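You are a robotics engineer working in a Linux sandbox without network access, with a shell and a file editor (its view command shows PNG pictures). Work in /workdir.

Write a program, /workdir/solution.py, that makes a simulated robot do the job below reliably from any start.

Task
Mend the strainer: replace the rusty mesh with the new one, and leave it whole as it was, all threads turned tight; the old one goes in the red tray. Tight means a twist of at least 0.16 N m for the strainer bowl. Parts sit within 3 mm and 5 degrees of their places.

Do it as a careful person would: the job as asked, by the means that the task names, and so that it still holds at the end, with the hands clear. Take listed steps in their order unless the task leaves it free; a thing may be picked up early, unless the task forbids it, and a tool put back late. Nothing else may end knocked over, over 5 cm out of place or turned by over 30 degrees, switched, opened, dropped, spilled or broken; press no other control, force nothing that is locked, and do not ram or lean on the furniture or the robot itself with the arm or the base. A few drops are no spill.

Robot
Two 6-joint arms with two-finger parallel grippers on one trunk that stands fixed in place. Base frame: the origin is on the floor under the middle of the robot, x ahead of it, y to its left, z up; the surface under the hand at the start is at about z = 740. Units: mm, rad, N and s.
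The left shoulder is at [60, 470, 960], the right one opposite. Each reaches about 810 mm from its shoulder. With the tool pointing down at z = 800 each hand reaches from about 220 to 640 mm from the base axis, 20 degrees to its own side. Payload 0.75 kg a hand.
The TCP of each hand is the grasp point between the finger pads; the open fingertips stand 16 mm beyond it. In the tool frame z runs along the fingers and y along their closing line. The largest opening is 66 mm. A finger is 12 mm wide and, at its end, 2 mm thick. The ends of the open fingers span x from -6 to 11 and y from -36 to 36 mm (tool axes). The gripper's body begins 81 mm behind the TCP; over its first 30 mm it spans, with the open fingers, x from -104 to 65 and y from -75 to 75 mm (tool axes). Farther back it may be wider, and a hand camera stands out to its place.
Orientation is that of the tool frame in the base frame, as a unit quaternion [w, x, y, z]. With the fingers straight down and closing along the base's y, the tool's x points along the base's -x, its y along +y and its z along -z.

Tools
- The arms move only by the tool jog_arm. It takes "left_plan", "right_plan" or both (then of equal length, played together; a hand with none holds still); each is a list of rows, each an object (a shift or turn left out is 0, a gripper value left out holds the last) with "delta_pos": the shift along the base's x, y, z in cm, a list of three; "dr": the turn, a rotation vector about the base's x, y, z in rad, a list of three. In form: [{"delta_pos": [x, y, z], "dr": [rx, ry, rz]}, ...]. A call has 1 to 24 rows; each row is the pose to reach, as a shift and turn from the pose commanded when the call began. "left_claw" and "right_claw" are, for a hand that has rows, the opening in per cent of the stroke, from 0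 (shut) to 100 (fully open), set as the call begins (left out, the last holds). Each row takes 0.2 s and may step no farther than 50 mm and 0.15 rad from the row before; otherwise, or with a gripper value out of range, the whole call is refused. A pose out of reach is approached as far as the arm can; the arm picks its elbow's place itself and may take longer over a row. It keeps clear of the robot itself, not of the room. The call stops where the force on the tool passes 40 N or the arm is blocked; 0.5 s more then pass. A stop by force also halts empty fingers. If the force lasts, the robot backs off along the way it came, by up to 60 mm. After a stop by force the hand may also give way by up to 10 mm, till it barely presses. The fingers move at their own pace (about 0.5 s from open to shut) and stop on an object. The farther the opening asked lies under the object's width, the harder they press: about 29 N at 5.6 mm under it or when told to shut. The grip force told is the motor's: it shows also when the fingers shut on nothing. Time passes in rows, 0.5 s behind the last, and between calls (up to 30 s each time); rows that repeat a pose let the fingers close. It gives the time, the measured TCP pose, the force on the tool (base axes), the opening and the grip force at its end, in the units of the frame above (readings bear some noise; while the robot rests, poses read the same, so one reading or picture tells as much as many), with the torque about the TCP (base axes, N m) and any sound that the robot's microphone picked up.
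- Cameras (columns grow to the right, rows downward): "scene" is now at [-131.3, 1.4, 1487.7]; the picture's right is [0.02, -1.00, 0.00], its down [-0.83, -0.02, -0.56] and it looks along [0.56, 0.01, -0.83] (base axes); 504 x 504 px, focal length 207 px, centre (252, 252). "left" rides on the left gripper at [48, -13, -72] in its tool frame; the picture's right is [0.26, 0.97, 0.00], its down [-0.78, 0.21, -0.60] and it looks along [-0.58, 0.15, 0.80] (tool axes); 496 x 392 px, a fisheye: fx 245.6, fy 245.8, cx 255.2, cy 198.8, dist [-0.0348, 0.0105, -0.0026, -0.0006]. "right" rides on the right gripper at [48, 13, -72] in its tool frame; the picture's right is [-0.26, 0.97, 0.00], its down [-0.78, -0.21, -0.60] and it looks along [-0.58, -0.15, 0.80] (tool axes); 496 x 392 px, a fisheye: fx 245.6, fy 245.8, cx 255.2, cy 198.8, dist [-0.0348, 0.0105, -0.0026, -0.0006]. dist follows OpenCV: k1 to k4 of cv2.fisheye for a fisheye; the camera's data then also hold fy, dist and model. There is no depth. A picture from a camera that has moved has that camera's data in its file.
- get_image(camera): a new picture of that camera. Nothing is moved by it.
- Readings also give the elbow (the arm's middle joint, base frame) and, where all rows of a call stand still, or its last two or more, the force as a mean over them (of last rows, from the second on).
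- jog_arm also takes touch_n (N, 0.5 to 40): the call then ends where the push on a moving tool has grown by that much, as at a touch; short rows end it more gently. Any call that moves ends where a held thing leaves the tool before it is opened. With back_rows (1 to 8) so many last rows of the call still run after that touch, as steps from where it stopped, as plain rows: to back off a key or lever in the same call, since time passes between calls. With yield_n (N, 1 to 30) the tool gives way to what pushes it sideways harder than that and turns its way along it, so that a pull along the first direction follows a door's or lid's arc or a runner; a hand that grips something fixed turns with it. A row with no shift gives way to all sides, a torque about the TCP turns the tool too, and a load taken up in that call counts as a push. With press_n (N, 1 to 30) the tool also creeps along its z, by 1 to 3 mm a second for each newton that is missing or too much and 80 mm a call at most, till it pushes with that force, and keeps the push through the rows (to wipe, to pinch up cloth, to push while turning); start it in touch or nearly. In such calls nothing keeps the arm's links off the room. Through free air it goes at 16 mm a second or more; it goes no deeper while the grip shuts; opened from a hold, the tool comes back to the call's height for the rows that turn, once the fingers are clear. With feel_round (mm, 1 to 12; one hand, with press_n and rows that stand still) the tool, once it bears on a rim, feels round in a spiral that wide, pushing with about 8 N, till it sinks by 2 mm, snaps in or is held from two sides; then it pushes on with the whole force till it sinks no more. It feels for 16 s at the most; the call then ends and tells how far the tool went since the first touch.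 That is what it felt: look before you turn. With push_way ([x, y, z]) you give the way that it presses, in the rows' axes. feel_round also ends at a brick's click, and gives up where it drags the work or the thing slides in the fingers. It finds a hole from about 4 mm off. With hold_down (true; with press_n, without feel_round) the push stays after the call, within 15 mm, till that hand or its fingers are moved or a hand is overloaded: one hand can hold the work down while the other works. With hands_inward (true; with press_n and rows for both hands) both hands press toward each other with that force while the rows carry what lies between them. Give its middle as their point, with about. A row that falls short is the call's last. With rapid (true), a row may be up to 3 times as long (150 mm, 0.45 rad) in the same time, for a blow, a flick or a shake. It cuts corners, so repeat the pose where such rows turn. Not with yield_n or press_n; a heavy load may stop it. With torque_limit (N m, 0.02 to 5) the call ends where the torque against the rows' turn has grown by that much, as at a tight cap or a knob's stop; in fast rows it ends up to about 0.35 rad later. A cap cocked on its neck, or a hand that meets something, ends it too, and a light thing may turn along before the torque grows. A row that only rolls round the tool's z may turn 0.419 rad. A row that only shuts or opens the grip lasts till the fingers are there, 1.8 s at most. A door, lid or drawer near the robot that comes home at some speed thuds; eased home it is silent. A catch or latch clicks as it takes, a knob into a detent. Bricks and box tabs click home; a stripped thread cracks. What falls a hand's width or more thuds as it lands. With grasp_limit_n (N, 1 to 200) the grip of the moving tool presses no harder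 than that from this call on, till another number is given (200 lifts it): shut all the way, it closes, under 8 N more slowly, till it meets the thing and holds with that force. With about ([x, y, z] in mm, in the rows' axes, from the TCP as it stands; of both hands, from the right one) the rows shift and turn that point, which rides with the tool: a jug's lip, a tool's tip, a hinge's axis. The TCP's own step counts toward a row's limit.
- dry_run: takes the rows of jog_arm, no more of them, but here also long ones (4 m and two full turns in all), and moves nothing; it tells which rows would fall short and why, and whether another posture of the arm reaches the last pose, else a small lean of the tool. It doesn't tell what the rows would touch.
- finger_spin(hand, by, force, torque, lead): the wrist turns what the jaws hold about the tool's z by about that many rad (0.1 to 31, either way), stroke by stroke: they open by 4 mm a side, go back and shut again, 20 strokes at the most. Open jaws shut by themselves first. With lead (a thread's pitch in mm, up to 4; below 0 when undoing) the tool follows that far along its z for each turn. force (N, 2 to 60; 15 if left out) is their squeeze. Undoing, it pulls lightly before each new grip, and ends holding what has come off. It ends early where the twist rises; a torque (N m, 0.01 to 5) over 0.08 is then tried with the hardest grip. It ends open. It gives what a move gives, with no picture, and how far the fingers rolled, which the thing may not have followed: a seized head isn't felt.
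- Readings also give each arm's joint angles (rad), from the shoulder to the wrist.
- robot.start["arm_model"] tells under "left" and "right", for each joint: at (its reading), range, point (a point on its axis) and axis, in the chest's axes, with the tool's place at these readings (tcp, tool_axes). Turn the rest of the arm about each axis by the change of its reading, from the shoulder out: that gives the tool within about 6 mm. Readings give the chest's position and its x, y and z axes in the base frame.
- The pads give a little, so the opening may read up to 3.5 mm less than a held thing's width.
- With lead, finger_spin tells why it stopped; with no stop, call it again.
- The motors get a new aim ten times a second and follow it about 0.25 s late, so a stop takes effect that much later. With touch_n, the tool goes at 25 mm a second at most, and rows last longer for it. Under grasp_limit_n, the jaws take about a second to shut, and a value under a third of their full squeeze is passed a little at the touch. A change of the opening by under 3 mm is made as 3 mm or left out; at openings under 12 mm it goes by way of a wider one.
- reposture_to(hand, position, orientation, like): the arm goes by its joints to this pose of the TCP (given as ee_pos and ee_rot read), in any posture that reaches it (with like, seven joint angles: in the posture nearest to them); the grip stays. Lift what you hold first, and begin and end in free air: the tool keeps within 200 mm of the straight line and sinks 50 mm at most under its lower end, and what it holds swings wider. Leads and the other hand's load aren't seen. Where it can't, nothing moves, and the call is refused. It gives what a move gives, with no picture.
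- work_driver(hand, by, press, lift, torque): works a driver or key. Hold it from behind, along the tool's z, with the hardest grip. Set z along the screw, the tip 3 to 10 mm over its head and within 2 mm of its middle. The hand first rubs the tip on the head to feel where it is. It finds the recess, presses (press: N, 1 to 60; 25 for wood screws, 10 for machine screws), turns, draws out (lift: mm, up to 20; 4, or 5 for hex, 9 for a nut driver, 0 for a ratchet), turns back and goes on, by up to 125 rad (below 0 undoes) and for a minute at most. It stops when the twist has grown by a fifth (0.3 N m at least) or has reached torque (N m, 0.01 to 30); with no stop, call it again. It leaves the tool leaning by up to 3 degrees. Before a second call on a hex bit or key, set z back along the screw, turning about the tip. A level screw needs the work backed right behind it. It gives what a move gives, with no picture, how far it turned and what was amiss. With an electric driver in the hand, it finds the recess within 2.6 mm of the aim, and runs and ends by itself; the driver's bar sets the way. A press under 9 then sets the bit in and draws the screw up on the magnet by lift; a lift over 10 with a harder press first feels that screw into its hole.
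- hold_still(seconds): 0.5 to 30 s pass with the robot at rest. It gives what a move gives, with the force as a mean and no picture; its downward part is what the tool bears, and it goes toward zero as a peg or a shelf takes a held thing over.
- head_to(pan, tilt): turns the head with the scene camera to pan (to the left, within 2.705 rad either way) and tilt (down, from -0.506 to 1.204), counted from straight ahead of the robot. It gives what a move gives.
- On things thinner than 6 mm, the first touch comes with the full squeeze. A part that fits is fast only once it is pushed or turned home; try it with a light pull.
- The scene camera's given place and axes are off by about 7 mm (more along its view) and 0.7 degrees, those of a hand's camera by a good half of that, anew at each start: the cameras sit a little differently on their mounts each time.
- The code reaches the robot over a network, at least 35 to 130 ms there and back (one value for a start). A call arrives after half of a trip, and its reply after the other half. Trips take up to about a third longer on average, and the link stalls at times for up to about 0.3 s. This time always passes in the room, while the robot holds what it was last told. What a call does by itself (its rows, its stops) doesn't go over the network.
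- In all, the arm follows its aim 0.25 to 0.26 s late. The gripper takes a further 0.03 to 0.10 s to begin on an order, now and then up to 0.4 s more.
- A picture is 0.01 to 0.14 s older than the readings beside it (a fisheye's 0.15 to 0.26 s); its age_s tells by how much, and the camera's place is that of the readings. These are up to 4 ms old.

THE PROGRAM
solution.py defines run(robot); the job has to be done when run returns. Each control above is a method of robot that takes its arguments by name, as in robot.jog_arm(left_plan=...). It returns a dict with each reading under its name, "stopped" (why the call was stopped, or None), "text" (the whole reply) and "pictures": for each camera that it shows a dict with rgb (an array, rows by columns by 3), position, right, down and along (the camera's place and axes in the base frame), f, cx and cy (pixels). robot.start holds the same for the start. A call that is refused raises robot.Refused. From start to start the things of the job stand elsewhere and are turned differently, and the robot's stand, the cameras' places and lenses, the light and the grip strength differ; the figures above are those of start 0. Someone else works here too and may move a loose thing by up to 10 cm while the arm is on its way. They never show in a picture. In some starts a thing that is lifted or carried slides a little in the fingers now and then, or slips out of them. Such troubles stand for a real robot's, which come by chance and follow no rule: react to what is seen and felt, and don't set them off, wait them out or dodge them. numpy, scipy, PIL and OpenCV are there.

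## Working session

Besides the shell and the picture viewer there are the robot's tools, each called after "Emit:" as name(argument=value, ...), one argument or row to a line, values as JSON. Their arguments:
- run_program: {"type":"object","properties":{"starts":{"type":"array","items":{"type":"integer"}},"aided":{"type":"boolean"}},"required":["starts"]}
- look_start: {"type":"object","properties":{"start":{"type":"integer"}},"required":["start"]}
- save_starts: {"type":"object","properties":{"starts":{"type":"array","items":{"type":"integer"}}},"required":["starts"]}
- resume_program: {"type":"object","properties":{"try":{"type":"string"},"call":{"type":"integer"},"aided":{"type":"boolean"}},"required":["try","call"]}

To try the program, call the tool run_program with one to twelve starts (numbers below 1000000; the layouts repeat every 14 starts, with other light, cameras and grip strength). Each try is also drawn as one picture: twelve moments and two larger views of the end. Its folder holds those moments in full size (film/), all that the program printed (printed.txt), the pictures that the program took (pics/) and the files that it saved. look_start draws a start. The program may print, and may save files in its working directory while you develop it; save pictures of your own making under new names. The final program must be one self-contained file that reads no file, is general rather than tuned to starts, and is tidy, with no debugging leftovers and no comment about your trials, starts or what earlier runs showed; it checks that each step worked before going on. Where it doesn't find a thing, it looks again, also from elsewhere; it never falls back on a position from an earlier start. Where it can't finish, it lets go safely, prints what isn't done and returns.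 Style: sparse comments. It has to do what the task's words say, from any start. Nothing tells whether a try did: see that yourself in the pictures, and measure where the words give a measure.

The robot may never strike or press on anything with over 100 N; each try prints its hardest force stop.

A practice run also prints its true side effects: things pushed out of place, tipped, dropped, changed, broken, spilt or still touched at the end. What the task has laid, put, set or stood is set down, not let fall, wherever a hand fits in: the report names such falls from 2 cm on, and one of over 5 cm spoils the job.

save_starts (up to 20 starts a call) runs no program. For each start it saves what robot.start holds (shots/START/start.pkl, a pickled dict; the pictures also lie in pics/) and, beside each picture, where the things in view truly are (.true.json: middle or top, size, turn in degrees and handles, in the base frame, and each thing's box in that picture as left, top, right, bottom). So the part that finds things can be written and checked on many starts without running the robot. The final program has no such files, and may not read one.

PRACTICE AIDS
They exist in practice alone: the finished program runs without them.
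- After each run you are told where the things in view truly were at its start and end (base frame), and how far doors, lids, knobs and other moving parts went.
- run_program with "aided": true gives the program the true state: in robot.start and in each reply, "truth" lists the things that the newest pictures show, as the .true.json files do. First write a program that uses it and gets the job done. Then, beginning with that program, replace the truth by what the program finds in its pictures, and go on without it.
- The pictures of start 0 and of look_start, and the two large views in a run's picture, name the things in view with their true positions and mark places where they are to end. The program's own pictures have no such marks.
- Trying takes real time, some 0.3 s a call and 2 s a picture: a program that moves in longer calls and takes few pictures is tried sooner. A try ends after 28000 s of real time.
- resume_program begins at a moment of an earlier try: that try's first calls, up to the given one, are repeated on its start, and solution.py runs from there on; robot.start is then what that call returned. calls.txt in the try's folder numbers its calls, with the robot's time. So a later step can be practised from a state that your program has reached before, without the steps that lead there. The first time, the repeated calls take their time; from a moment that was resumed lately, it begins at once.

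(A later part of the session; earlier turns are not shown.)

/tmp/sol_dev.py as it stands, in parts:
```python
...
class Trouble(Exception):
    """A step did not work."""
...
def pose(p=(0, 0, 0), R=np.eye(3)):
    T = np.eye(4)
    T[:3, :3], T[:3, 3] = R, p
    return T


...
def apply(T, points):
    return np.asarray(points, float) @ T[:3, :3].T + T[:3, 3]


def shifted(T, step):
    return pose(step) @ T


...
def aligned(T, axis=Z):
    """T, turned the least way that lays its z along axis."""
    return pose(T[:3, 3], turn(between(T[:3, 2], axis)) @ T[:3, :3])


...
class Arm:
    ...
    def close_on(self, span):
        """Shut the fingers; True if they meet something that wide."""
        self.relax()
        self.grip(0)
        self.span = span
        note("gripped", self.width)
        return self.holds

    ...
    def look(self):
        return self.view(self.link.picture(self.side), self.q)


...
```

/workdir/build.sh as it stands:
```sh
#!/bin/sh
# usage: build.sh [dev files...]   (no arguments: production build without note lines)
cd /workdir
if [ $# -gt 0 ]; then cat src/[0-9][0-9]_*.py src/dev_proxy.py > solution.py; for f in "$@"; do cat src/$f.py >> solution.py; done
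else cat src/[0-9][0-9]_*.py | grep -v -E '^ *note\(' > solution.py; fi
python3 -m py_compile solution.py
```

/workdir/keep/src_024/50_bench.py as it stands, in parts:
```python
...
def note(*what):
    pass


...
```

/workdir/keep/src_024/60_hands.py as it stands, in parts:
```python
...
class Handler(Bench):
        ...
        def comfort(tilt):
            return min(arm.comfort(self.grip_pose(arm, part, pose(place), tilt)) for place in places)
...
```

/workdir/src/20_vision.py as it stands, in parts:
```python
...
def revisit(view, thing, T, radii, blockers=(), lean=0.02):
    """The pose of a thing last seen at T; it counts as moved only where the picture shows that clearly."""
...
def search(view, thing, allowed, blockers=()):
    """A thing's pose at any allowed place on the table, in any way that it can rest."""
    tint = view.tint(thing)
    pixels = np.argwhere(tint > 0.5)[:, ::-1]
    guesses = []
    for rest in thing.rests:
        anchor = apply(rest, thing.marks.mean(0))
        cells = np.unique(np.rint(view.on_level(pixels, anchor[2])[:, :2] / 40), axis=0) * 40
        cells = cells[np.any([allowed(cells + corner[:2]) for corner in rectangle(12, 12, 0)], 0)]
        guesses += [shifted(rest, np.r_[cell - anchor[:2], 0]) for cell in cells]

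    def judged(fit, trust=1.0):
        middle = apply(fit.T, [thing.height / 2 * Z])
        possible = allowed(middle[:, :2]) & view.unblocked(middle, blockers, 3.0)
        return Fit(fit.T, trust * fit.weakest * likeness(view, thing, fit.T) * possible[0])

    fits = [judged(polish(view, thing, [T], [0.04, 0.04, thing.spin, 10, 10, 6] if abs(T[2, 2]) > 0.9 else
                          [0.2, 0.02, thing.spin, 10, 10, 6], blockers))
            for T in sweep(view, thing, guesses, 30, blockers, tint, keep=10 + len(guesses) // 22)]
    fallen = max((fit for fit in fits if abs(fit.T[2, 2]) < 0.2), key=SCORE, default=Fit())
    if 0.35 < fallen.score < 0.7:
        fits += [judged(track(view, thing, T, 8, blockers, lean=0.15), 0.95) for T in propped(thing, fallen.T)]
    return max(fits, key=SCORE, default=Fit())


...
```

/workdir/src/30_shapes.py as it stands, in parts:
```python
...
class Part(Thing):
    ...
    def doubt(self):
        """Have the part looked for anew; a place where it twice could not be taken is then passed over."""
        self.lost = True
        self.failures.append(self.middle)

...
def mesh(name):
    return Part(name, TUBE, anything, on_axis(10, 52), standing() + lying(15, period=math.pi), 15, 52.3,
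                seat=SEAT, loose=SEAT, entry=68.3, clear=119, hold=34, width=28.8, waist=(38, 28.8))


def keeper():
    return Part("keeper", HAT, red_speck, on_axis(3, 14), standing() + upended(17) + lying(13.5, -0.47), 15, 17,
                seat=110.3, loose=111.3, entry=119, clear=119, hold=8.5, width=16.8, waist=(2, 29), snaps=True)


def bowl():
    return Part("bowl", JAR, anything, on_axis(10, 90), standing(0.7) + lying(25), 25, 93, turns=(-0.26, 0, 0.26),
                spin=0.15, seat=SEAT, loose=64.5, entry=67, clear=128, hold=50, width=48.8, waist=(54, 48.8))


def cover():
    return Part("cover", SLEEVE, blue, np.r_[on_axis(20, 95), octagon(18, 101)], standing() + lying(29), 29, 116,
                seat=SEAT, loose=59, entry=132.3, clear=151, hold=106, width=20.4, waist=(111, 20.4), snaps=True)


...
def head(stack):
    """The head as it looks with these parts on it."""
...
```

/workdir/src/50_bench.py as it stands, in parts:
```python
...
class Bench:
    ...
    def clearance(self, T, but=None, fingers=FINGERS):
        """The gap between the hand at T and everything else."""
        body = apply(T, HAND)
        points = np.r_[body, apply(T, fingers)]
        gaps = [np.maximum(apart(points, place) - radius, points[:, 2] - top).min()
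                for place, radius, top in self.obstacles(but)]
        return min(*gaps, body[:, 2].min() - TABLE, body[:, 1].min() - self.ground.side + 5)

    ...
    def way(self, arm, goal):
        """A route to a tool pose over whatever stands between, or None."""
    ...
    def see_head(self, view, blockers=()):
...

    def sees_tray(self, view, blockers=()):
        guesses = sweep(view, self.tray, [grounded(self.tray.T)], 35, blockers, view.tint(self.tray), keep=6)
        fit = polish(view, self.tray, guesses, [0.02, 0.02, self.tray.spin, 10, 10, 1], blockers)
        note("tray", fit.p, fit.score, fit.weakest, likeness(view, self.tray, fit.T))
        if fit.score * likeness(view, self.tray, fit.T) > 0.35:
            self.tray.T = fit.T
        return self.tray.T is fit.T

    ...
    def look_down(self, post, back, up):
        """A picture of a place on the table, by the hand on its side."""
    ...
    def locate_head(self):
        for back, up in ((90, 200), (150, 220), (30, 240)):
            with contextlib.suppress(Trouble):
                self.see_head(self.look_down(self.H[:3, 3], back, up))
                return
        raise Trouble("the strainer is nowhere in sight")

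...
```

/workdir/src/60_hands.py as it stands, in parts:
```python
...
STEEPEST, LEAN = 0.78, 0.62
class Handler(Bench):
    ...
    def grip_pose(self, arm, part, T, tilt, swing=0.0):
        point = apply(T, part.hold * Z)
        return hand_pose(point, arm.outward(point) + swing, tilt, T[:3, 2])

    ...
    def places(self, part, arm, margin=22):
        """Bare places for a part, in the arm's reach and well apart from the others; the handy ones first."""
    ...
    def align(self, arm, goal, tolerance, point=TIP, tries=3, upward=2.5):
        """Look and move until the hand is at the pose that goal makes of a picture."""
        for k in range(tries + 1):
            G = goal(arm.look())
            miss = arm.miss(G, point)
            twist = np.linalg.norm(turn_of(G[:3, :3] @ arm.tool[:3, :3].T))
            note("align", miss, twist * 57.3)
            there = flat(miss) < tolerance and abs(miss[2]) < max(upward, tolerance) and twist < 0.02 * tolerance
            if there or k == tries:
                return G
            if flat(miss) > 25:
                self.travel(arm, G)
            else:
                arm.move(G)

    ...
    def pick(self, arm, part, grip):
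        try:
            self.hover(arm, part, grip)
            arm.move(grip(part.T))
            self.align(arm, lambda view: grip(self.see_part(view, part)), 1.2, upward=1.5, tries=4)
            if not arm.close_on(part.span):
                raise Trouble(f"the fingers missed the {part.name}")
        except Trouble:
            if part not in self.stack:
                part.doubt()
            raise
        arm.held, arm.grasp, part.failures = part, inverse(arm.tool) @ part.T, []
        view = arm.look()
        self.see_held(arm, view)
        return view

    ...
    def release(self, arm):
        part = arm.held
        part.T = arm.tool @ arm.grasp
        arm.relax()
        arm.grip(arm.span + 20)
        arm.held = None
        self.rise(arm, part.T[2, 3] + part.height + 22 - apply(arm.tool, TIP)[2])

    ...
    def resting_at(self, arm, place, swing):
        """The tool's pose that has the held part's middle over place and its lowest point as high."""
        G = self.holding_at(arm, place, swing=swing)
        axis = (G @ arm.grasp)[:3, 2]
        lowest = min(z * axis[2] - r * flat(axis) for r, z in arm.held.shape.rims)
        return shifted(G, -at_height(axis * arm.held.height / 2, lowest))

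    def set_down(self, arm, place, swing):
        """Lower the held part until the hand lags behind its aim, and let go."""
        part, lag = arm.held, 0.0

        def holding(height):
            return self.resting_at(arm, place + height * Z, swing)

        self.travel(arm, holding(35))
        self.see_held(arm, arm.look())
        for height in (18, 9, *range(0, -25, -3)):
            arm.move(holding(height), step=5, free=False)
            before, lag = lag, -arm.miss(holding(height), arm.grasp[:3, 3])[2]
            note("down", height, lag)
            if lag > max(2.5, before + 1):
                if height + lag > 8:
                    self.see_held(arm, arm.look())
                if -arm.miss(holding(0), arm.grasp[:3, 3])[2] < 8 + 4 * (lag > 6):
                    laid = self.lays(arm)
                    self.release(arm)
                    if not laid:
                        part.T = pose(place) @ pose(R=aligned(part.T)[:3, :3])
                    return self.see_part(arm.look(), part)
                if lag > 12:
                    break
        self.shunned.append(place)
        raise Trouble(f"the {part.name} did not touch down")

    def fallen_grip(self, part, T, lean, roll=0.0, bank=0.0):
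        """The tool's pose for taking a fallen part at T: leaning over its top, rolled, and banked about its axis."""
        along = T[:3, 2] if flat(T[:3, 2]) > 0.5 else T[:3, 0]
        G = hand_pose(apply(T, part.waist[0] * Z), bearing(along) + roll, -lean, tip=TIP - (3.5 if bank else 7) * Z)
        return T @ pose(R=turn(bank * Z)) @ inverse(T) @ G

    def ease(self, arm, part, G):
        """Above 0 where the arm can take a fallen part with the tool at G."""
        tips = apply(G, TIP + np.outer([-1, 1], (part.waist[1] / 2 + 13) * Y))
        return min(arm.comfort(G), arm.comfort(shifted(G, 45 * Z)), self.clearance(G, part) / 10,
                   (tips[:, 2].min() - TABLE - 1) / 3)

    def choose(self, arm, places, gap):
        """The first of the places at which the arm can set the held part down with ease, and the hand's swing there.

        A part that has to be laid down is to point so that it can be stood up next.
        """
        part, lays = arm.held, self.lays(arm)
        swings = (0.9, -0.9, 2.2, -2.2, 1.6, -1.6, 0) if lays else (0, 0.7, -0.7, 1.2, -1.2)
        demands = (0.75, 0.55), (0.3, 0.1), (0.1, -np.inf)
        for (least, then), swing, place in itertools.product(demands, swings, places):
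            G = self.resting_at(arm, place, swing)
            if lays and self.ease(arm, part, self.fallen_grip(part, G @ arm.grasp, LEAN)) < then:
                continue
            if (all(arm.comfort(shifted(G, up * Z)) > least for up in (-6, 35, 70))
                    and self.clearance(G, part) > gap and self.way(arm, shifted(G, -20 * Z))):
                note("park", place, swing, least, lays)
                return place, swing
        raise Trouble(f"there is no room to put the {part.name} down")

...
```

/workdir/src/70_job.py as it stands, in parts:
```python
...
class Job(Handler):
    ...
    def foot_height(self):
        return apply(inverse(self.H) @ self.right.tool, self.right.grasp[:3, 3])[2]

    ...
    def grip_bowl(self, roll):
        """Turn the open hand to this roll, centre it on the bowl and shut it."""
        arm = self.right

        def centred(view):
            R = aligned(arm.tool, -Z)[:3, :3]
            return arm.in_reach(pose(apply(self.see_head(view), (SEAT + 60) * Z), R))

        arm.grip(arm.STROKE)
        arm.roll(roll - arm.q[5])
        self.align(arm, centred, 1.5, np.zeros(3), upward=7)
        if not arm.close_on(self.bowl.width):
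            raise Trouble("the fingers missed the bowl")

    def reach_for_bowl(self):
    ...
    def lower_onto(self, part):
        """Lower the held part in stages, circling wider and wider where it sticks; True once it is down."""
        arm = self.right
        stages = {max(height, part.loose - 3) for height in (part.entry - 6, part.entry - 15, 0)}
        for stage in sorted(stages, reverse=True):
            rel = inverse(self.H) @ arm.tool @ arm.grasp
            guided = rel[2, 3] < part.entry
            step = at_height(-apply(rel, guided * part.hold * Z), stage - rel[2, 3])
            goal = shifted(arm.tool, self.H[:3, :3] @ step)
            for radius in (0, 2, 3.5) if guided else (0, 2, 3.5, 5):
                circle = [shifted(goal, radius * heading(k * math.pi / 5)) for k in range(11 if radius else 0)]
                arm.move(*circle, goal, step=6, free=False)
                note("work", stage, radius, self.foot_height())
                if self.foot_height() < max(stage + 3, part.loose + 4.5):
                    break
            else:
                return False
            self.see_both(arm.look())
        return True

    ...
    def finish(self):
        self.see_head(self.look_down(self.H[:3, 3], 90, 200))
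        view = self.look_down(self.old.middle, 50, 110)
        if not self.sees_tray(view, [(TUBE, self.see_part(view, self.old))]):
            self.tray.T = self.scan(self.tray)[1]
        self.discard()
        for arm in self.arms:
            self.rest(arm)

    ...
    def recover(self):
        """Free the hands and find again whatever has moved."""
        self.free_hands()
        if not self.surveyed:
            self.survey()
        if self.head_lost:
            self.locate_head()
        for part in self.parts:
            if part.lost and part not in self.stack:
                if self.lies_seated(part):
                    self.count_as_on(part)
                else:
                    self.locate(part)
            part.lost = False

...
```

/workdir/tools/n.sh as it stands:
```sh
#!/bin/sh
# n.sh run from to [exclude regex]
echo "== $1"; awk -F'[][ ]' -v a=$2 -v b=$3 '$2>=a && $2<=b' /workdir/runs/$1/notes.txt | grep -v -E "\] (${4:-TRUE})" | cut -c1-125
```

View /tmp/m.png

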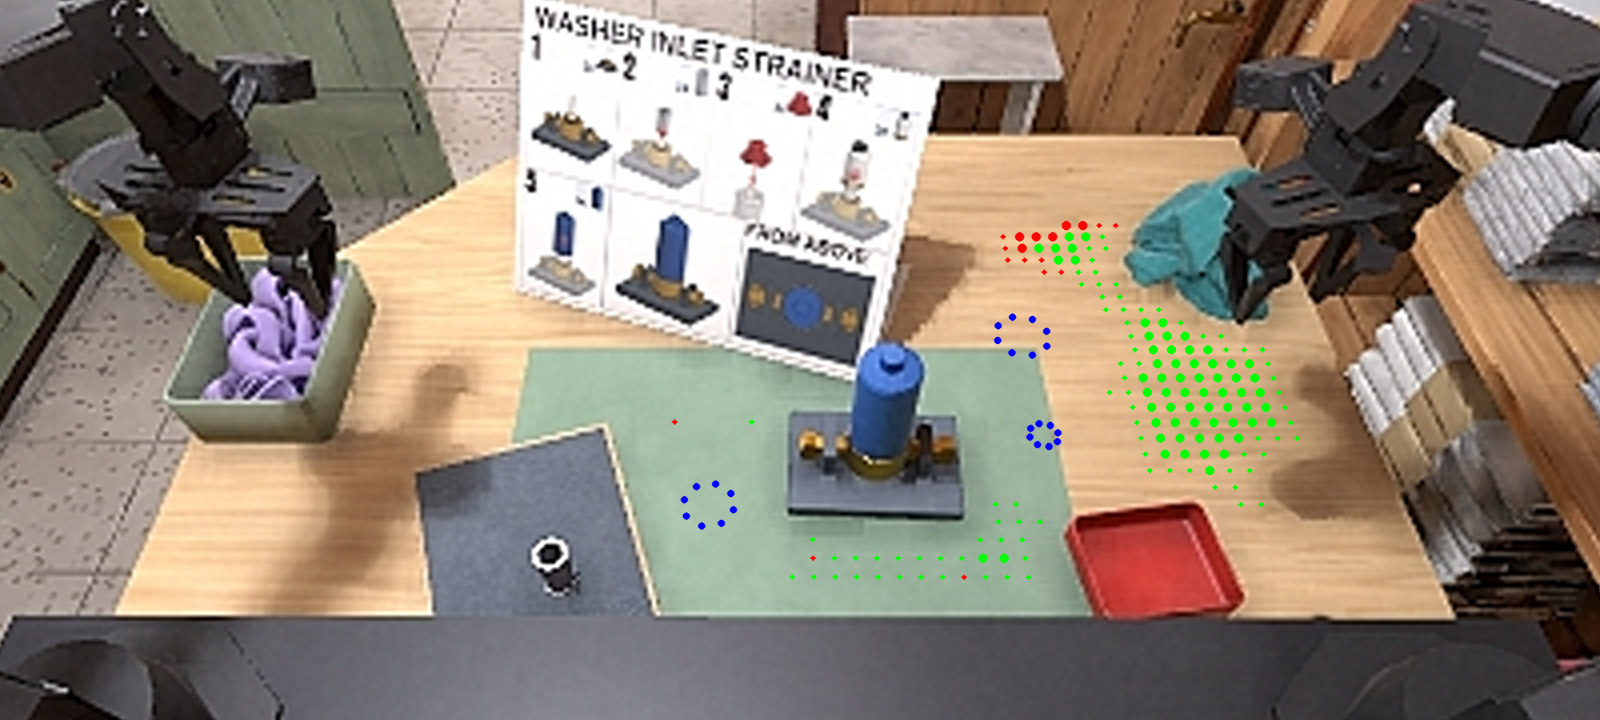

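```bash
cd /workdir && python3 - <<'E'
def sub(p,*pairs):
    s=open(p).read()
    for a,b in pairs:
        assert s.count(a)==1,(p,a,s.count(a)); s=s.replace(a,b)
    open(p,'w').write(s)
sub('src/20_vision.py',("    if 0.35 < fallen.score < 0.7:","    if thing.height > 60 and 0.35 < fallen.score < 0.7:"))
sub('src/30_shapes.py',("hold=34,","hold=32.6,"),("hold=8.5,","hold=7.3,"),("hold=50,","hold=48.6,"),("hold=106,","hold=104.6,"))
sub('src/60_hands.py',
 ("        point = apply(T, part.hold * Z)\n","        point = apply(T, (part.hold + 5 * abs(math.sin(tilt))) * Z)\n"),
 ("1.2, upward=1.5, tries=4)","1.2, upward=1.5, tries=10)"),
 ("            if there or k == tries:\n                return G\n","            if there or k == tries:\n                return G\n            tolerance += 0.12 * (k > 1)\n"),
 ('''        demands = (0.75, 0.55), (0.3, 0.1), (0.1, -np.inf)
        for (least, then), swing, place in itertools.product(demands, swings, places):
            G = self.resting_at(arm, place, swing)
            if lays and self.ease(arm, part, self.fallen_grip(part, G @ arm.grasp, LEAN)) < then:
                continue
            if (all(arm.comfort(shifted(G, up * Z)) > least for up in (-6, 35, 70))
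                    and self.clearance(G, part) > gap and self.way(arm, shifted(G, -20 * Z))):
                note("park", place, swing, least, lays)
                return place, swing
''','''        for count, least, then in (15, 0.75, 0.55), (None, 0.75, 0.55), (None, 0.3, 0.1), (None, 0.1, -np.inf):
            for swing, place in itertools.product(swings, places[:count]):
                G = self.resting_at(arm, place, swing)
                if lays and self.ease(arm, part, self.fallen_grip(part, G @ arm.grasp, LEAN)) < then:
                    continue
                if (all(arm.comfort(shifted(G, up * Z)) > least for up in (-6, 35, 70))
                        and self.clearance(G, part) > gap and self.way(arm, shifted(G, -20 * Z))):
                    note("park", place, swing, least, lays)
                    return place, swing
'''),
 ('''        except Trouble:
            if part not in self.stack:
                part.doubt()
            raise
''','''        except Trouble:
            if part in self.stack:
                self.head_lost = True
            else:
                part.doubt()
            raise
'''))
sub('src/50_bench.py',
 ('''    def sees_tray(self''','''    def check_stack(self, view):
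        """See the head, and that its topmost part is still on it."""
        whole, short = (revisit(view, head(stack), aligned(self.H), (8,), lean=0.015).score
                        for stack in (self.stack, self.stack[:-1]))
        note("stack", whole, short)
        if short > max(whole + 0.04, 0.6):
            part = self.stack.pop()
            part.T, part.lost = self.H @ pose(part.level * Z), True
            raise Trouble(f"the {part.name} is no longer on the strainer")
        self.see_head(view)

    def sees_tray(self'''),
 ("                self.see_head(self.look_down(self.H[:3, 3], back, up))\n","                self.check_stack(self.look_down(self.H[:3, 3], back, up))\n"))
sub('src/70_job.py',
 ('''                if self.foot_height() < max(stage + 3, part.loose + 4.5):
                    break
            else:
                return False
''','''                if self.foot_height() < max(stage + 3, part.loose + (4.5 if part.snaps else 2)):
                    break
            if self.foot_height() > max(stage + 3, part.loose + 4.5):
                return False
'''),
 ('''        if not arm.close_on(self.bowl.width):
''','''        if not arm.close_on(self.bowl.width):
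            self.head_lost = True
'''),
 ('''            self.release(arm)
        self.see_head(arm.look())
''','''            self.release(arm)
        self.check_stack(arm.look())
'''),
 ('''        self.see_head(self.look_down(self.H[:3, 3], 90, 200))
        view = self''','''        self.locate_head()
        if self.stack != [self.new, self.keeper, self.bowl, self.cover]:
            raise Trouble("the strainer is not whole")
        view = self'''))
E
awk 'length>120{print FILENAME": "FNR}' src/[0-9]*.py; ./build.sh none; for r in runs/041_*; do echo $r $(grep -c . $r/notes.txt) $(grep -E '\] (steady|erect|shift|seated)' $r/notes.txt | cut -d' ' -f3-5 | tr '\n' ';') $(grep ' screw ' $r/notes.txt | tail -1); done
```

```text
runs/041_start311 473 erect new mesh; [454 715s] screw 19.2 0.63
runs/041_start312 304 shift new mesh;shift keeper 0.91;shift keeper -0.454;shift keeper -0.394;shift keeper -0.434;
runs/041_start313 371 shift new mesh; [337 504s] screw 18.9 0.51
runs/041_start314 411 shift new mesh; [364 520s] screw 18.9 0.56
runs/041_start315 419 shift new mesh; [377 528s] screw 18.9 0.7
runs/041_start316 372 shift new mesh; [345 505s] screw 18.9 0.65
runs/041_start317 479 shift new mesh; [421 609s] screw 19 0.6
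runs/041_start318 429 shift new mesh; [381 524s] screw 19.2 0.67
runs/041_start319 451 shift new mesh;seated [-0.2 -0.1; [392 562s] screw 18.9 0.54
runs/041_start320 389 [342 467s] screw 18.9 0.53
runs/041_start325 430 erect new mesh;erect new mesh;
runs/041_start339 455 erect new mesh; [411 585s] screw 18.9 0.53
```

```bash
cd /workdir && cat > src/x7.py <<'E'
plain_run = run
def run(robot):
    global RESUME
    RESUME = ('041_start325', 354) if robot.start['clock'] > 500 else ('041_start312', 246)
    plain_run(robot)
E
./build.sh none x7
```

```text
(no output)
```

Emit:
resume_program(
  try="041_start325",
  call=354,
)

```text
start 325: the program ran to its end; ended at 1038 s after 276 calls; force stops 0; side effects: none; picture: runs/044_start325/film.png
truly, at the start (base frame, mm): strainer head middle [392.0, -10.0, 799.0], turned -121.0 degrees; new mesh middle [288.0, 211.0, 754.0], turned -82.0 degrees; strainer cover middle [392.0, -10.0, 856.0], turned -121.0 degrees; scrap top [351.0, -342.0, 744.0], turned -57.0 degrees; red tray middle [351.0, -342.0, 755.0], turned -57.0 degrees; strainer board middle [438.0, 260.0, 744.0], turned -82.0 degrees; leaflet middle [745.0, 1.0, 873.0], turned -96.0 degrees
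truly, at the end (base frame, mm): strainer head middle [391.0, -12.0, 799.0], turned -122.0 degrees; new mesh middle [391.0, -12.0, 824.0], turned -159.0 degrees; strainer bowl middle [391.0, -12.0, 845.0], turned 81.0 degrees; strainer cover middle [391.0, -12.0, 856.0], turned -120.0 degrees; rusty mesh middle [353.0, -342.0, 770.0], turned -150.0 degrees; scrap top [351.0, -342.0, 744.0], turned -57.0 degrees; red tray middle [351.0, -342.0, 755.0], turned -57.0 degrees; strainer board middle [438.0, 260.0, 744.0], turned -82.0 degrees; purple towel middle [611.0, 519.0, 768.0], its own corners [[577.0, 558.0, 775.0], [549.0, 487.0, 803.0], [700.0, 463.0, 786.0], [702.0, 583.0, 757.0]], 19% lying open; green linen box middle [610.0, 520.0, 775.0], turned -90.0 degrees; banded pack of pillowcases middle [378.0, -786.0, 967.0], turned 179.0 degrees; banded pack of pillowcases middle [378.0, -786.0, 932.0], turned -178.0 degrees; banded pack of pillowcases middle [378.0, -786.0, 897.0], turned -178.0 degrees
[371] While screwing on the bowl: the fingers missed the bowl.
```

Emit:
resume_program(
  try="041_start312",
  call=246,
)

```text
start 312: the program ran to its end; ended at 594 s after 189 calls; force stops 0; side effects: none; picture: runs/045_start312/film.png
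truly, at the start (base frame, mm): strainer head middle [382.0, -98.0, 799.0], turned -92.0 degrees; new mesh middle [252.0, 197.0, 774.0], turned 95.0 degrees; strainer cover middle [382.0, -98.0, 856.0], turned -92.0 degrees; scrap top [266.0, -345.0, 744.0], turned -82.0 degrees; strainer board middle [291.0, 231.0, 744.0], turned -72.0 degrees; red tray middle [266.0, -345.0, 755.0], turned -82.0 degrees; leaflet middle [648.0, 69.0, 873.0], turned -109.0 degrees
truly, at the end (base frame, mm): strainer head middle [382.0, -99.0, 799.0], turned -92.0 degrees; new mesh middle [383.0, -99.0, 824.0], turned 80.0 degrees; strainer cover middle [382.0, -99.0, 856.0], turned -91.0 degrees; rusty mesh middle [266.0, -345.0, 770.0], turned -109.0 degrees; scrap top [266.0, -345.0, 744.0], turned -82.0 degrees; red tray middle [266.0, -345.0, 755.0], turned -82.0 degrees; strainer board middle [291.0, 231.0, 744.0], turned -72.0 degrees; purple towel middle [511.0, 518.0, 768.0], its own corners [[477.0, 557.0, 775.0], [449.0, 487.0, 803.0], [600.0, 462.0, 786.0], [602.0, 582.0, 757.0]], 19% lying open; green linen box middle [510.0, 520.0, 775.0], turned -90.0 degrees; teal t-shirt middle [690.0, -513.0, 770.0], its own corners (two of the hem, then the upper outer ends) [[636.0, -529.0, 741.0], [648.0, -467.0, 741.0], [672.0, -417.0, 741.0], [735.0, -531.0, 741.0]], the middle of its top edge [678.0, -462.0, 773.0], 21% lying open; banded pack of pillowcases middle [278.0, -786.0, 967.0], turned 179.0 degrees; banded pack of pillowcases middle [278.0, -786.0, 932.0], turned -178.0 degrees; banded pack of pillowcases middle [277.0, -786.0, 897.0], turned -178.0 degrees
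```

```bash
cd /workdir; grep -E '>>>|=====|stack|search|erect|shift|park|seated|work|gripped' runs/044_start325/notes.txt | cut -c1-150; echo; grep -E '>>>|=====|stack|work|gripped' runs/045_start312/notes.txt | cut -c1-150; tools/n.sh 045_start312 246 270 'TRUE|keeper'
```

```text
[354 514s] ===== screwing on the bowl
[371 537s] gripped 28.1
[371 537s] >>> While screwing on the bowl: the fingers missed the bowl.
[377 549s] stack 0.593 0.793
[380 552s] stack 0.79 0.731
[383 556s] seated [  6.2   4.9 -13.2] 0.337 0.264
[386 559s] search bowl [397.2  -4.2 849.7] [345.7 -45.7 758.2] [ 0.7 -0.7 -0. ] 0.355
[390 579s] search bowl [340.  60. 740.] [373.9 -34.2 793.9] [-0.8  0.6 -0.1] 0.39
[394 598s] search bowl [340. -70. 740.] [ 272.7 -265.9  767.3] [ 0.7  0.7 -0. ] 0.69
[397 613s] search bowl [ 303.9 -231.4  766.2] [ 272.2 -265.9  767.7] [ 0.7  0.7 -0. ] 0.66
[401 631s] search bowl [520.  60. 740.] [677.3  38.5 763.4] [ 0.1  1.  -0. ] 0.356
[405 650s] search bowl [520. -70. 740.] [435.2 -25.  794. ] [-0.6 -0.8  0.1] 0.383
[408 667s] search bowl [ 340. -230.  740.] [ 273.5 -266.1  766.4] [ 0.7  0.7 -0. ] 0.665
[411 681s] search bowl [ 304.9 -231.8  765.8] [ 272.1 -265.9  767.4] [ 0.7  0.7 -0. ] 0.659
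[415 698s] search bowl [340. 230. 740.] [298.8 285.  773. ] [-0.  -1.   0.1] 0.424
[419 715s] search bowl [ 520. -230.  740.] [ 354.6 -373.8  786.6] [ 0.9  0.5 -0.2] 0.496
[423 733s] search bowl [520. 230. 740.] [696.8 226.5 765.5] [-0.1 -1.   0. ] 0.436
[427 751s] search bowl [ 340. -400.  740.] [ 272.9 -266.7  767.3] [ 0.7  0.7 -0. ] 0.715
[430 764s] search bowl [ 304.3 -232.4  767. ] [ 272.3 -266.   767.9] [ 0.7  0.7 -0. ] 0.657
[433 778s] search bowl [ 520. -400.  740.] [ 406.9 -347.7  789.3] [-0.8 -0.5 -0.2] 0.557
[436 792s] search bowl [ 368.8 -371.8  777.7] [ 271.8 -265.7  766.9] [ 0.7  0.7 -0. ] 0.686
[439 806s] search bowl [ 303.1 -231.3  766.4] [ 272.5 -265.9  767.7] [ 0.7  0.7 -0. ] 0.664
[439 806s] erect bowl right 2.14 (0.62 0 0)
[452 830s] gripped 48.3
[454 833s] park [ 310. -160.  740.] 0.7 0.75 False
[474 862s] gripped 48.8
[492 883s] work 61.5 0 63.1
[497 888s] stack 0.713 0.57
[510 904s] gripped 49
[529 924s] gripped 48.8
[546 945s] gripped 48.3
[561 963s] gripped 49
[585 984s] ===== pressing on the cover
[594 994s] gripped 20.2
[608 1010s] work 126.3 0 128.4
[610 1012s] work 117.3 0 119.6
[612 1016s] work 56 0 60.5
[623 1026s] stack 0.75 0.501
[623 1026s] ===== checking the work
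[626 1030s] stack 0.749 0.528
[630 1038s] ===== end

[246 375s] ===== pressing on the keeper
[255 387s] gripped 16.6
[265 401s] work 113 0 113.6
[267 402s] work 108.3 0 111.2
[276 412s] stack 0.804 0.693
[276 412s] ===== screwing on the bowl
[295 430s] gripped 48.3
[309 448s] work 61.5 0 65.5
[314 453s] stack 0.744 0.652
[325 467s] gripped 48.2
[340 486s] gripped 49
[355 504s] gripped 48.8
[370 522s] gripped 48.5
[395 545s] ===== pressing on the cover
[404 555s] gripped 20.2
[418 572s] work 126.3 0 127.0
[420 574s] work 117.3 0 118.2
[422 577s] work 56 0 62.1
[428 582s] stack 0.751 0.531
[428 582s] ===== checking the work
[431 586s] stack 0.803 0.625
[435 594s] ===== end
== 045_start312
[246 375s] ===== pressing on the keeper
[246 375s] grip keeper 1 0.49 0
[249 381s] align [ -1.7  -0.4 -14.3] 0.825
[251 383s] align [-2.3 -0.9 -5.1] 0.255
[253 385s] align [-0.4 -0.7 -1.2] 0.357
[255 387s] gripped 16.6
[256 387s] held [10.5 -0.1 27.2] [-27.    0.1 -50.6] 0.633
[260 396s] held [10.4 -0.  27. ] [-26.8  -1.1 -50.6] 0.825
[260 396s] head [ 373.2 -103.4  740.4] [ 0.4 -0.2 57.3] 0.782 0.72
[260 396s] rel keeper [  0.5  -0.1 132.1]
[260 396s] align [-0.1 -0.5 -1.1] 1.13
[262 397s] held [10.4 -0.1 27. ] [-27.   -1.  -50.6] 0.829
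[262 397s] head [ 373.  -103.3  740.5] [ 0.5 -0.2 57.3] 0.781 0.721
[262 397s] rel keeper [ -1.1  -1.5 125.4]
[262 397s] align [-1.5  1.2 -1.4] 0.255
[264 399s] held [10.5 -0.  26.9] [-26.9  -1.1 -50.6] 0.821
[264 399s] head [ 373.2 -103.6  740.3] [ 0.2  0.  57.3] 0.781 0.731
[264 399s] rel keeper [ -0.9  -0.8 124.9]
[264 399s] align [-0.8  0.9 -0.9] 0.63
[265 401s] work 113 0 113.6
[266 401s] held [10.2 -0.1 27.1] [-25.9  -1.4 -51.1] 0.771
[266 401s] head [ 372.7 -103.7  740.7] [ 0.4 -0.1 57.3] 0.767 0.717
[266 401s] rel keeper [  0.1   0.4 113.1]
[267 402s] work 108.3 0 111.2
[268 402s] held [11.   0.1 26.2] [-27.7  -0.9 -50.2] 0.757
[268 402s] head [ 373.6 -103.8  740.2] [-0.1 -0.1 57.3] 0.746 0.69
[268 402s] rel keeper [ -0.3   0.1 112.1]
[269 404s] press 5 111.9
[270 405s] press 7.5 111.9
```

```bash
cd /workdir && ./build.sh none && cp -r src keep/src_046
```

```text
(no output)
```

Emit:
run_program(
  starts=[340,341,342,343,344,345,346,347,348,349,350,351],
)

```text
start 340: the program ran to its end; ended at 639 s after 436 calls; force stops 0; side effects: none; picture: runs/046_start340/film.png
truly, at the start (base frame, mm): strainer head middle [382.0, -98.0, 799.0], turned -92.0 degrees; new mesh middle [252.0, 197.0, 774.0], turned 95.0 degrees; strainer cover middle [382.0, -98.0, 856.0], turned -92.0 degrees; scrap top [266.0, -345.0, 744.0], turned -82.0 degrees; strainer board middle [291.0, 231.0, 744.0], turned -72.0 degrees; leaflet middle [648.0, 69.0, 873.0], turned -109.0 degrees; red tray middle [266.0, -345.0, 755.0], turned -82.0 degrees
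truly, at the end (base frame, mm): strainer head middle [373.0, -96.0, 799.0], turned -86.0 degrees; new mesh middle [374.0, -96.0, 824.0], turned 80.0 degrees; strainer cover middle [373.0, -96.0, 856.0], turned -91.0 degrees; rusty mesh middle [267.0, -347.0, 770.0], turned -106.0 degrees; scrap top [266.0, -345.0, 744.0], turned -82.0 degrees; red tray middle [266.0, -345.0, 755.0], turned -82.0 degrees; strainer board middle [291.0, 231.0, 744.0], turned -72.0 degrees; purple towel middle [511.0, 518.0, 768.0], its own corners [[477.0, 557.0, 775.0], [449.0, 487.0, 803.0], [600.0, 462.0, 786.0], [602.0, 582.0, 757.0]], 19% lying open; green linen box middle [510.0, 520.0, 775.0], turned -90.0 degrees; teal t-shirt middle [690.0, -513.0, 770.0], its own corners (two of the hem, then the upper outer ends) [[636.0, -529.0, 741.0], [648.0, -467.0, 741.0], [672.0, -417.0, 741.0], [735.0, -531.0, 741.0]], the middle of its top edge [678.0, -462.0, 773.0], 21% lying open; banded pack of pillowcases middle [278.0, -786.0, 967.0], turned 179.0 degrees; banded pack of pillowcases middle [278.0, -786.0, 932.0], turned -178.0 degrees; banded pack of pillowcases middle [277.0, -786.0, 897.0], turned -178.0 degrees

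start 341: the program ran to its end; ended at 629 s after 405 calls; force stops 0; side effects: none; picture: runs/046_start341/film.png
truly, at the start (base frame, mm): strainer head middle [359.0, -150.0, 799.0], turned -45.0 degrees; new mesh middle [373.0, 214.0, 774.0], turned 71.0 degrees; strainer cover middle [359.0, -150.0, 856.0], turned -45.0 degrees; scrap top [403.0, -370.0, 744.0], turned -100.0 degrees; red tray middle [403.0, -370.0, 755.0], turned -100.0 degrees; strainer board middle [462.0, 190.0, 744.0], turned -80.0 degrees
truly, at the end (base frame, mm): strainer head middle [359.0, -151.0, 799.0], turned -45.0 degrees; new mesh middle [359.0, -151.0, 824.0], turned 20.0 degrees; strainer cover middle [359.0, -151.0, 856.0], turned -45.0 degrees; rusty mesh middle [403.0, -370.0, 770.0], turned -76.0 degrees; scrap top [403.0, -370.0, 744.0], turned -100.0 degrees; red tray middle [403.0, -370.0, 755.0], turned -100.0 degrees; strainer board middle [462.0, 190.0, 744.0], turned -80.0 degrees; purple towel middle [611.0, 468.0, 768.0], its own corners [[577.0, 507.0, 775.0], [549.0, 437.0, 803.0], [700.0, 412.0, 786.0], [702.0, 532.0, 757.0]], 19% lying open; green linen box middle [610.0, 470.0, 775.0], turned -90.0 degrees
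[33] While fetching the new mesh: the new mesh is not where it was.

start 342: the program ran to its end; ended at 609 s after 426 calls; force stops 0; side effects: none; picture: runs/046_start342/film.png
truly, at the start (base frame, mm): strainer head middle [438.0, -94.0, 799.0], turned -123.0 degrees; new mesh middle [432.0, 219.0, 774.0], turned -54.0 degrees; strainer cover middle [438.0, -94.0, 856.0], turned -123.0 degrees; scrap top [307.0, -320.0, 744.0], turned -92.0 degrees; red tray middle [307.0, -320.0, 755.0], turned -92.0 degrees; strainer board middle [479.0, 244.0, 744.0], turned -88.0 degrees
truly, at the end (base frame, mm): strainer head middle [435.0, -95.0, 799.0], turned -122.0 degrees; new mesh middle [435.0, -95.0, 824.0], turned -92.0 degrees; strainer cover middle [435.0, -95.0, 856.0], turned -126.0 degrees; rusty mesh middle [307.0, -320.0, 770.0], turned -137.0 degrees; scrap top [307.0, -320.0, 744.0], turned -92.0 degrees; red tray middle [307.0, -320.0, 755.0], turned -92.0 degrees; strainer board middle [479.0, 244.0, 744.0], turned -88.0 degrees; purple towel middle [611.0, 518.0, 768.0], its own corners [[577.0, 557.0, 775.0], [549.0, 487.0, 803.0], [700.0, 462.0, 786.0], [702.0, 582.0, 757.0]], 19% lying open; green linen box middle [610.0, 520.0, 775.0], turned -90.0 degrees; banded pack of pillowcases middle [378.0, -786.0, 967.0], turned 179.0 degrees; banded pack of pillowcases middle [378.0, -786.0, 932.0], turned -178.0 degrees; banded pack of pillowcases middle [377.0, -786.0, 897.0], turned -178.0 degrees

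start 343: the program ran to its end; ended at 591 s after 446 calls; force stops 0; side effects: none; picture: runs/046_start343/film.png
truly, at the start (base frame, mm): strainer head middle [493.0, -66.0, 799.0], turned -149.0 degrees; new mesh middle [424.0, 264.0, 774.0], turned -14.0 degrees; strainer cover middle [493.0, -66.0, 856.0], turned -149.0 degrees; scrap top [384.0, -363.0, 744.0], turned -111.0 degrees; red tray middle [384.0, -363.0, 755.0], turned -111.0 degrees; strainer board middle [476.0, 253.0, 744.0], turned -75.0 degrees
truly, at the end (base frame, mm): strainer head middle [493.0, -69.0, 799.0], turned -150.0 degrees; new mesh middle [492.0, -69.0, 824.0], turned -57.0 degrees; strainer cover middle [493.0, -69.0, 856.0], turned -149.0 degrees; rusty mesh middle [386.0, -363.0, 770.0], turned -175.0 degrees; scrap top [384.0, -363.0, 744.0], turned -111.0 degrees; red tray middle [384.0, -363.0, 755.0], turned -111.0 degrees; strainer board middle [476.0, 253.0, 744.0], turned -75.0 degrees; purple towel middle [611.0, 518.0, 768.0], its own corners [[577.0, 557.0, 775.0], [549.0, 487.0, 803.0], [700.0, 462.0, 786.0], [702.0, 582.0, 757.0]], 19% lying open; green linen box middle [610.0, 520.0, 775.0], turned -90.0 degrees; banded pack of pillowcases middle [378.0, -786.0, 967.0], turned 179.0 degrees; banded pack of pillowcases middle [378.0, -786.0, 932.0], turned -178.0 degrees; banded pack of pillowcases middle [377.0, -786.0, 897.0], turned -178.0 degrees

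start 344: the program ran to its end; ended at 1089 s after 450 calls; force stops 0; side effects: none; picture: runs/046_start344/film.png
truly, at the start (base frame, mm): strainer head middle [377.0, -51.0, 799.0], turned -38.0 degrees; new mesh middle [413.0, 267.0, 774.0], turned 146.0 degrees; strainer cover middle [377.0, -51.0, 856.0], turned -38.0 degrees; scrap top [385.0, -307.0, 744.0], turned -100.0 degrees; red tray middle [385.0, -307.0, 755.0], turned -100.0 degrees; strainer board middle [440.0, 258.0, 744.0], turned -69.0 degrees
truly, at the end (base frame, mm): strainer head middle [377.0, -47.0, 799.0], turned -38.0 degrees; new mesh middle [377.0, -47.0, 824.0], turned 73.0 degrees; mesh keeper middle [377.0, -47.0, 859.0], turned -39.0 degrees; strainer bowl middle [629.0, -36.0, 765.0], turned 8.0 degrees; strainer cover middle [531.0, -188.0, 798.0], turned -60.0 degrees; rusty mesh middle [386.0, -308.0, 770.0], turned -64.0 degrees; scrap top [385.0, -307.0, 744.0], turned -100.0 degrees; red tray middle [385.0, -307.0, 755.0], turned -100.0 degrees; strainer board middle [440.0, 258.0, 744.0], turned -69.0 degrees; purple towel middle [611.0, 518.0, 768.0], its own corners [[577.0, 557.0, 775.0], [549.0, 487.0, 803.0], [700.0, 462.0, 786.0], [702.0, 582.0, 757.0]], 19% lying open; green linen box middle [610.0, 520.0, 775.0], turned -90.0 degrees; banded pack of pillowcases middle [378.0, -786.0, 967.0], turned 179.0 degrees; banded pack of pillowcases middle [378.0, -786.0, 932.0], turned -178.0 degrees; banded pack of pillowcases middle [377.0, -786.0, 897.0], turned -178.0 degrees
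[160] While taking off the keeper: the keeper does not come off.
[311] While screwing on the bowl: the bowl is no longer in the fingers.
[322] While screwing on the bowl: neither hand can get at the bowl.
[330] While screwing on the bowl: neither hand can get at the bowl.
[379] While screwing on the bowl: the bowl is nowhere in sight.
[397] While screwing on the bowl: neither hand can get at the bowl.
[448] While screwing on the bowl: neither hand can get at the bowl.
[450] NOT DONE screwing on the bowl

start 345: the program ran to its end; ended at 688 s after 468 calls; force stops 0; side effects: none; picture: runs/046_start345/film.png
truly, at the start (base frame, mm): strainer head middle [443.0, -48.0, 799.0], turned -118.0 degrees; new mesh middle [411.0, 213.0, 774.0], turned 141.0 degrees; strainer cover middle [443.0, -48.0, 856.0], turned -118.0 degrees; scrap top [453.0, -400.0, 744.0], turned -103.0 degrees; red tray middle [453.0, -400.0, 755.0], turned -103.0 degrees; strainer board middle [524.0, 196.0, 744.0], turned -91.0 degrees
truly, at the end (base frame, mm): strainer head middle [441.0, -51.0, 799.0], turned -118.0 degrees; new mesh middle [441.0, -50.0, 824.0], turned 107.0 degrees; strainer cover middle [441.0, -51.0, 856.0], turned -118.0 degrees; rusty mesh middle [452.0, -396.0, 770.0], turned -150.0 degrees; scrap top [453.0, -400.0, 744.0], turned -103.0 degrees; red tray middle [453.0, -400.0, 755.0], turned -103.0 degrees; strainer board middle [524.0, 196.0, 744.0], turned -91.0 degrees; purple towel middle [661.0, 468.0, 768.0], its own corners [[627.0, 507.0, 775.0], [599.0, 437.0, 803.0], [750.0, 412.0, 786.0], [752.0, 532.0, 757.0]], 19% lying open; green linen box middle [660.0, 470.0, 775.0], turned -90.0 degrees
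[300] While screwing on the bowl: the bowl is not where it was.

start 346: the program ran to its end; ended at 630 s after 437 calls; force stops 0; side effects: none; picture: runs/046_start346/film.png
truly, at the start (base frame, mm): strainer head middle [370.0, -12.0, 799.0], turned -114.0 degrees; new mesh middle [373.0, 277.0, 774.0], turned 6.0 degrees; strainer cover middle [370.0, -12.0, 856.0], turned -114.0 degrees; scrap top [419.0, -372.0, 744.0], turned -61.0 degrees; strainer board middle [396.0, 234.0, 744.0], turned -101.0 degrees; red tray middle [419.0, -372.0, 755.0], turned -61.0 degrees
truly, at the end (base frame, mm): strainer head middle [365.0, -18.0, 799.0], turned -112.0 degrees; new mesh middle [366.0, -18.0, 824.0], turned -54.0 degrees; strainer cover middle [365.0, -18.0, 856.0], turned -114.0 degrees; rusty mesh middle [421.0, -371.0, 770.0], turned -150.0 degrees; scrap top [419.0, -372.0, 744.0], turned -61.0 degrees; red tray middle [419.0, -372.0, 755.0], turned -61.0 degrees; strainer board middle [396.0, 234.0, 744.0], turned -101.0 degrees; purple towel middle [611.0, 519.0, 768.0], its own corners [[577.0, 558.0, 775.0], [549.0, 487.0, 803.0], [700.0, 463.0, 786.0], [702.0, 583.0, 757.0]], 19% lying open; green linen box middle [610.0, 520.0, 775.0], turned -90.0 degrees; banded pack of pillowcases middle [378.0, -786.0, 967.0], turned 179.0 degrees; banded pack of pillowcases middle [378.0, -786.0, 932.0], turned -178.0 degrees; banded pack of pillowcases middle [378.0, -786.0, 897.0], turned -178.0 degrees

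start 347: the program ran to its end; ended at 617 s after 448 calls; force stops 0; side effects: none; picture: runs/046_start347/film.png
truly, at the start (base frame, mm): strainer head middle [391.0, -60.0, 799.0], turned -116.0 degrees; new mesh middle [356.0, 167.0, 774.0], turned 12.0 degrees; strainer cover middle [391.0, -60.0, 856.0], turned -116.0 degrees; scrap top [290.0, -352.0, 744.0], turned -94.0 degrees; strainer board middle [346.0, 236.0, 744.0], turned -82.0 degrees; red tray middle [290.0, -352.0, 755.0], turned -94.0 degrees; leaflet middle [687.0, -45.0, 873.0], turned -76.0 degrees
truly, at the end (base frame, mm): strainer head middle [392.0, -61.0, 799.0], turned -117.0 degrees; new mesh middle [392.0, -61.0, 824.0], turned 100.0 degrees; strainer cover middle [392.0, -61.0, 856.0], turned -121.0 degrees; rusty mesh middle [291.0, -352.0, 770.0], turned -141.0 degrees; scrap top [290.0, -352.0, 744.0], turned -94.0 degrees; red tray middle [290.0, -352.0, 755.0], turned -94.0 degrees; strainer board middle [346.0, 236.0, 744.0], turned -82.0 degrees; purple towel middle [561.0, 518.0, 768.0], its own corners [[527.0, 557.0, 775.0], [499.0, 487.0, 803.0], [650.0, 462.0, 786.0], [652.0, 582.0, 757.0]], 19% lying open; green linen box middle [560.0, 520.0, 775.0], turned -90.0 degrees; banded pack of pillowcases middle [328.0, -786.0, 967.0], turned 179.0 degrees; banded pack of pillowcases middle [328.0, -786.0, 932.0], turned -178.0 degrees; banded pack of pillowcases middle [327.0, -786.0, 897.0], turned -178.0 degrees
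[77] While taking off the cover: the right arm was stopped: stopped in row 11 (right hand): the held thing left the tool; the commanded
[398] While pressing on the cover: the right arm was stopped: stopped in row 5 (right hand): the held thing left the tool; the commanded

start 348: the program ran to its end; ended at 590 s after 406 calls; force stops 0; side effects: none; picture: runs/046_start348/film.png
truly, at the start (base frame, mm): strainer head middle [305.0, -24.0, 799.0], turned -96.0 degrees; new mesh middle [263.0, 169.0, 774.0], turned 140.0 degrees; strainer cover middle [305.0, -24.0, 856.0], turned -96.0 degrees; scrap top [317.0, -357.0, 744.0], turned -52.0 degrees; strainer board middle [363.0, 238.0, 744.0], turned -88.0 degrees; leaflet middle [650.0, 7.0, 873.0], turned -84.0 degrees; red tray middle [317.0, -357.0, 755.0], turned -52.0 degrees
truly, at the end (base frame, mm): strainer head middle [300.0, -27.0, 799.0], turned -94.0 degrees; new mesh middle [300.0, -27.0, 824.0], turned 130.0 degrees; strainer cover middle [300.0, -27.0, 856.0], turned -95.0 degrees; rusty mesh middle [318.0, -356.0, 770.0], turned -133.0 degrees; scrap top [317.0, -357.0, 744.0], turned -52.0 degrees; red tray middle [317.0, -357.0, 755.0], turned -52.0 degrees; strainer board middle [363.0, 238.0, 744.0], turned -88.0 degrees; purple towel middle [511.0, 518.0, 768.0], its own corners [[477.0, 557.0, 775.0], [449.0, 487.0, 803.0], [600.0, 462.0, 786.0], [602.0, 582.0, 757.0]], 19% lying open; green linen box middle [510.0, 520.0, 775.0], turned -90.0 degrees; banded pack of pillowcases middle [278.0, -786.0, 967.0], turned 179.0 degrees; teal t-shirt middle [690.0, -513.0, 770.0], its own corners (two of the hem, then the upper outer ends) [[636.0, -529.0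, 741.0], [648.0, -467.0, 741.0], [672.0, -417.0, 741.0], [735.0, -531.0, 741.0]], the middle of its top edge [678.0, -462.0, 773.0], 21% lying open; banded pack of pillowcases middle [278.0, -786.0, 932.0], turned -178.0 degrees; banded pack of pillowcases middle [277.0, -786.0, 897.0], turned -178.0 degrees

start 349: the program ran to its end; ended at 518 s after 385 calls; force stops 0; side effects: none; picture: runs/046_start349/film.png
truly, at the start (base frame, mm): strainer head middle [499.0, -131.0, 799.0], turned -59.0 degrees; new mesh middle [403.0, 60.0, 774.0], turned -58.0 degrees; strainer cover middle [499.0, -131.0, 856.0], turned -59.0 degrees; scrap top [468.0, -418.0, 744.0], turned -59.0 degrees; red tray middle [468.0, -418.0, 755.0], turned -59.0 degrees; strainer board middle [457.0, 138.0, 744.0], turned -92.0 degrees
truly, at the end (base frame, mm): strainer head middle [483.0, -134.0, 799.0], turned -52.0 degrees; new mesh middle [484.0, -134.0, 824.0], turned -76.0 degrees; strainer cover middle [483.0, -134.0, 856.0], turned -58.0 degrees; rusty mesh middle [469.0, -418.0, 770.0], turned -74.0 degrees; scrap top [468.0, -418.0, 744.0], turned -59.0 degrees; red tray middle [468.0, -418.0, 755.0], turned -59.0 degrees; strainer board middle [457.0, 138.0, 744.0], turned -92.0 degrees; purple towel middle [661.0, 418.0, 768.0], its own corners [[627.0, 457.0, 775.0], [599.0, 387.0, 803.0], [750.0, 362.0, 786.0], [752.0, 482.0, 757.0]], 19% lying open; green linen box middle [660.0, 420.0, 775.0], turned -90.0 degrees

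start 350: the program ran to its end; ended at 592 s after 410 calls; force stops 0; side effects: none; picture: runs/046_start350/film.png
truly, at the start (base frame, mm): strainer head middle [438.0, -96.0, 799.0], turned -75.0 degrees; new mesh middle [422.0, 277.0, 774.0], turned 112.0 degrees; strainer cover middle [438.0, -96.0, 856.0], turned -75.0 degrees; scrap top [426.0, -339.0, 744.0], turned -69.0 degrees; red tray middle [426.0, -339.0, 755.0], turned -69.0 degrees; strainer board middle [460.0, 268.0, 744.0], turned -100.0 degrees
truly, at the end (base frame, mm): strainer head middle [437.0, -96.0, 799.0], turned -73.0 degrees; new mesh middle [437.0, -96.0, 824.0], turned 69.0 degrees; strainer cover middle [437.0, -96.0, 856.0], turned -72.0 degrees; rusty mesh middle [426.0, -340.0, 770.0], turned -99.0 degrees; scrap top [427.0, -339.0, 744.0], turned -69.0 degrees; red tray middle [427.0, -339.0, 755.0], turned -69.0 degrees; strainer board middle [460.0, 268.0, 744.0], turned -100.0 degrees; purple towel middle [661.0, 519.0, 768.0], its own corners [[627.0, 558.0, 775.0], [599.0, 487.0, 803.0], [750.0, 463.0, 786.0], [752.0, 583.0, 757.0]], 19% lying open; green linen box middle [660.0, 520.0, 775.0], turned -90.0 degrees; banded pack of pillowcases middle [428.0, -786.0, 967.0], turned 179.0 degrees; banded pack of pillowcases middle [428.0, -786.0, 932.0], turned -178.0 degrees; banded pack of pillowcases middle [428.0, -786.0, 897.0], turned -178.0 degrees

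start 351: the program ran to its end; ended at 640 s after 424 calls; force stops 0; side effects: none; picture: runs/046_start351/film.png
truly, at the start (base frame, mm): strainer head middle [497.0, -147.0, 799.0], turned -165.0 degrees; new mesh middle [519.0, 122.0, 774.0], turned 180.0 degrees; strainer cover middle [497.0, -147.0, 856.0], turned -165.0 degrees; scrap top [419.0, -397.0, 744.0], turned -71.0 degrees; red tray middle [419.0, -397.0, 755.0], turned -71.0 degrees; strainer board middle [500.0, 188.0, 744.0], turned -89.0 degrees
truly, at the end (base frame, mm): strainer head middle [496.0, -147.0, 799.0], turned -165.0 degrees; new mesh middle [497.0, -147.0, 824.0], turned 146.0 degrees; strainer cover middle [496.0, -147.0, 856.0], turned -166.0 degrees; rusty mesh middle [421.0, -398.0, 770.0], turned 172.0 degrees; scrap top [419.0, -397.0, 744.0], turned -71.0 degrees; red tray middle [419.0, -397.0, 755.0], turned -71.0 degrees; strainer board middle [500.0, 188.0, 744.0], turned -89.0 degrees; purple towel middle [661.0, 468.0, 768.0], its own corners [[627.0, 507.0, 775.0], [599.0, 437.0, 803.0], [750.0, 412.0, 786.0], [752.0, 532.0, 757.0]], 19% lying open; green linen box middle [660.0, 470.0, 775.0], turned -90.0 degrees
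```

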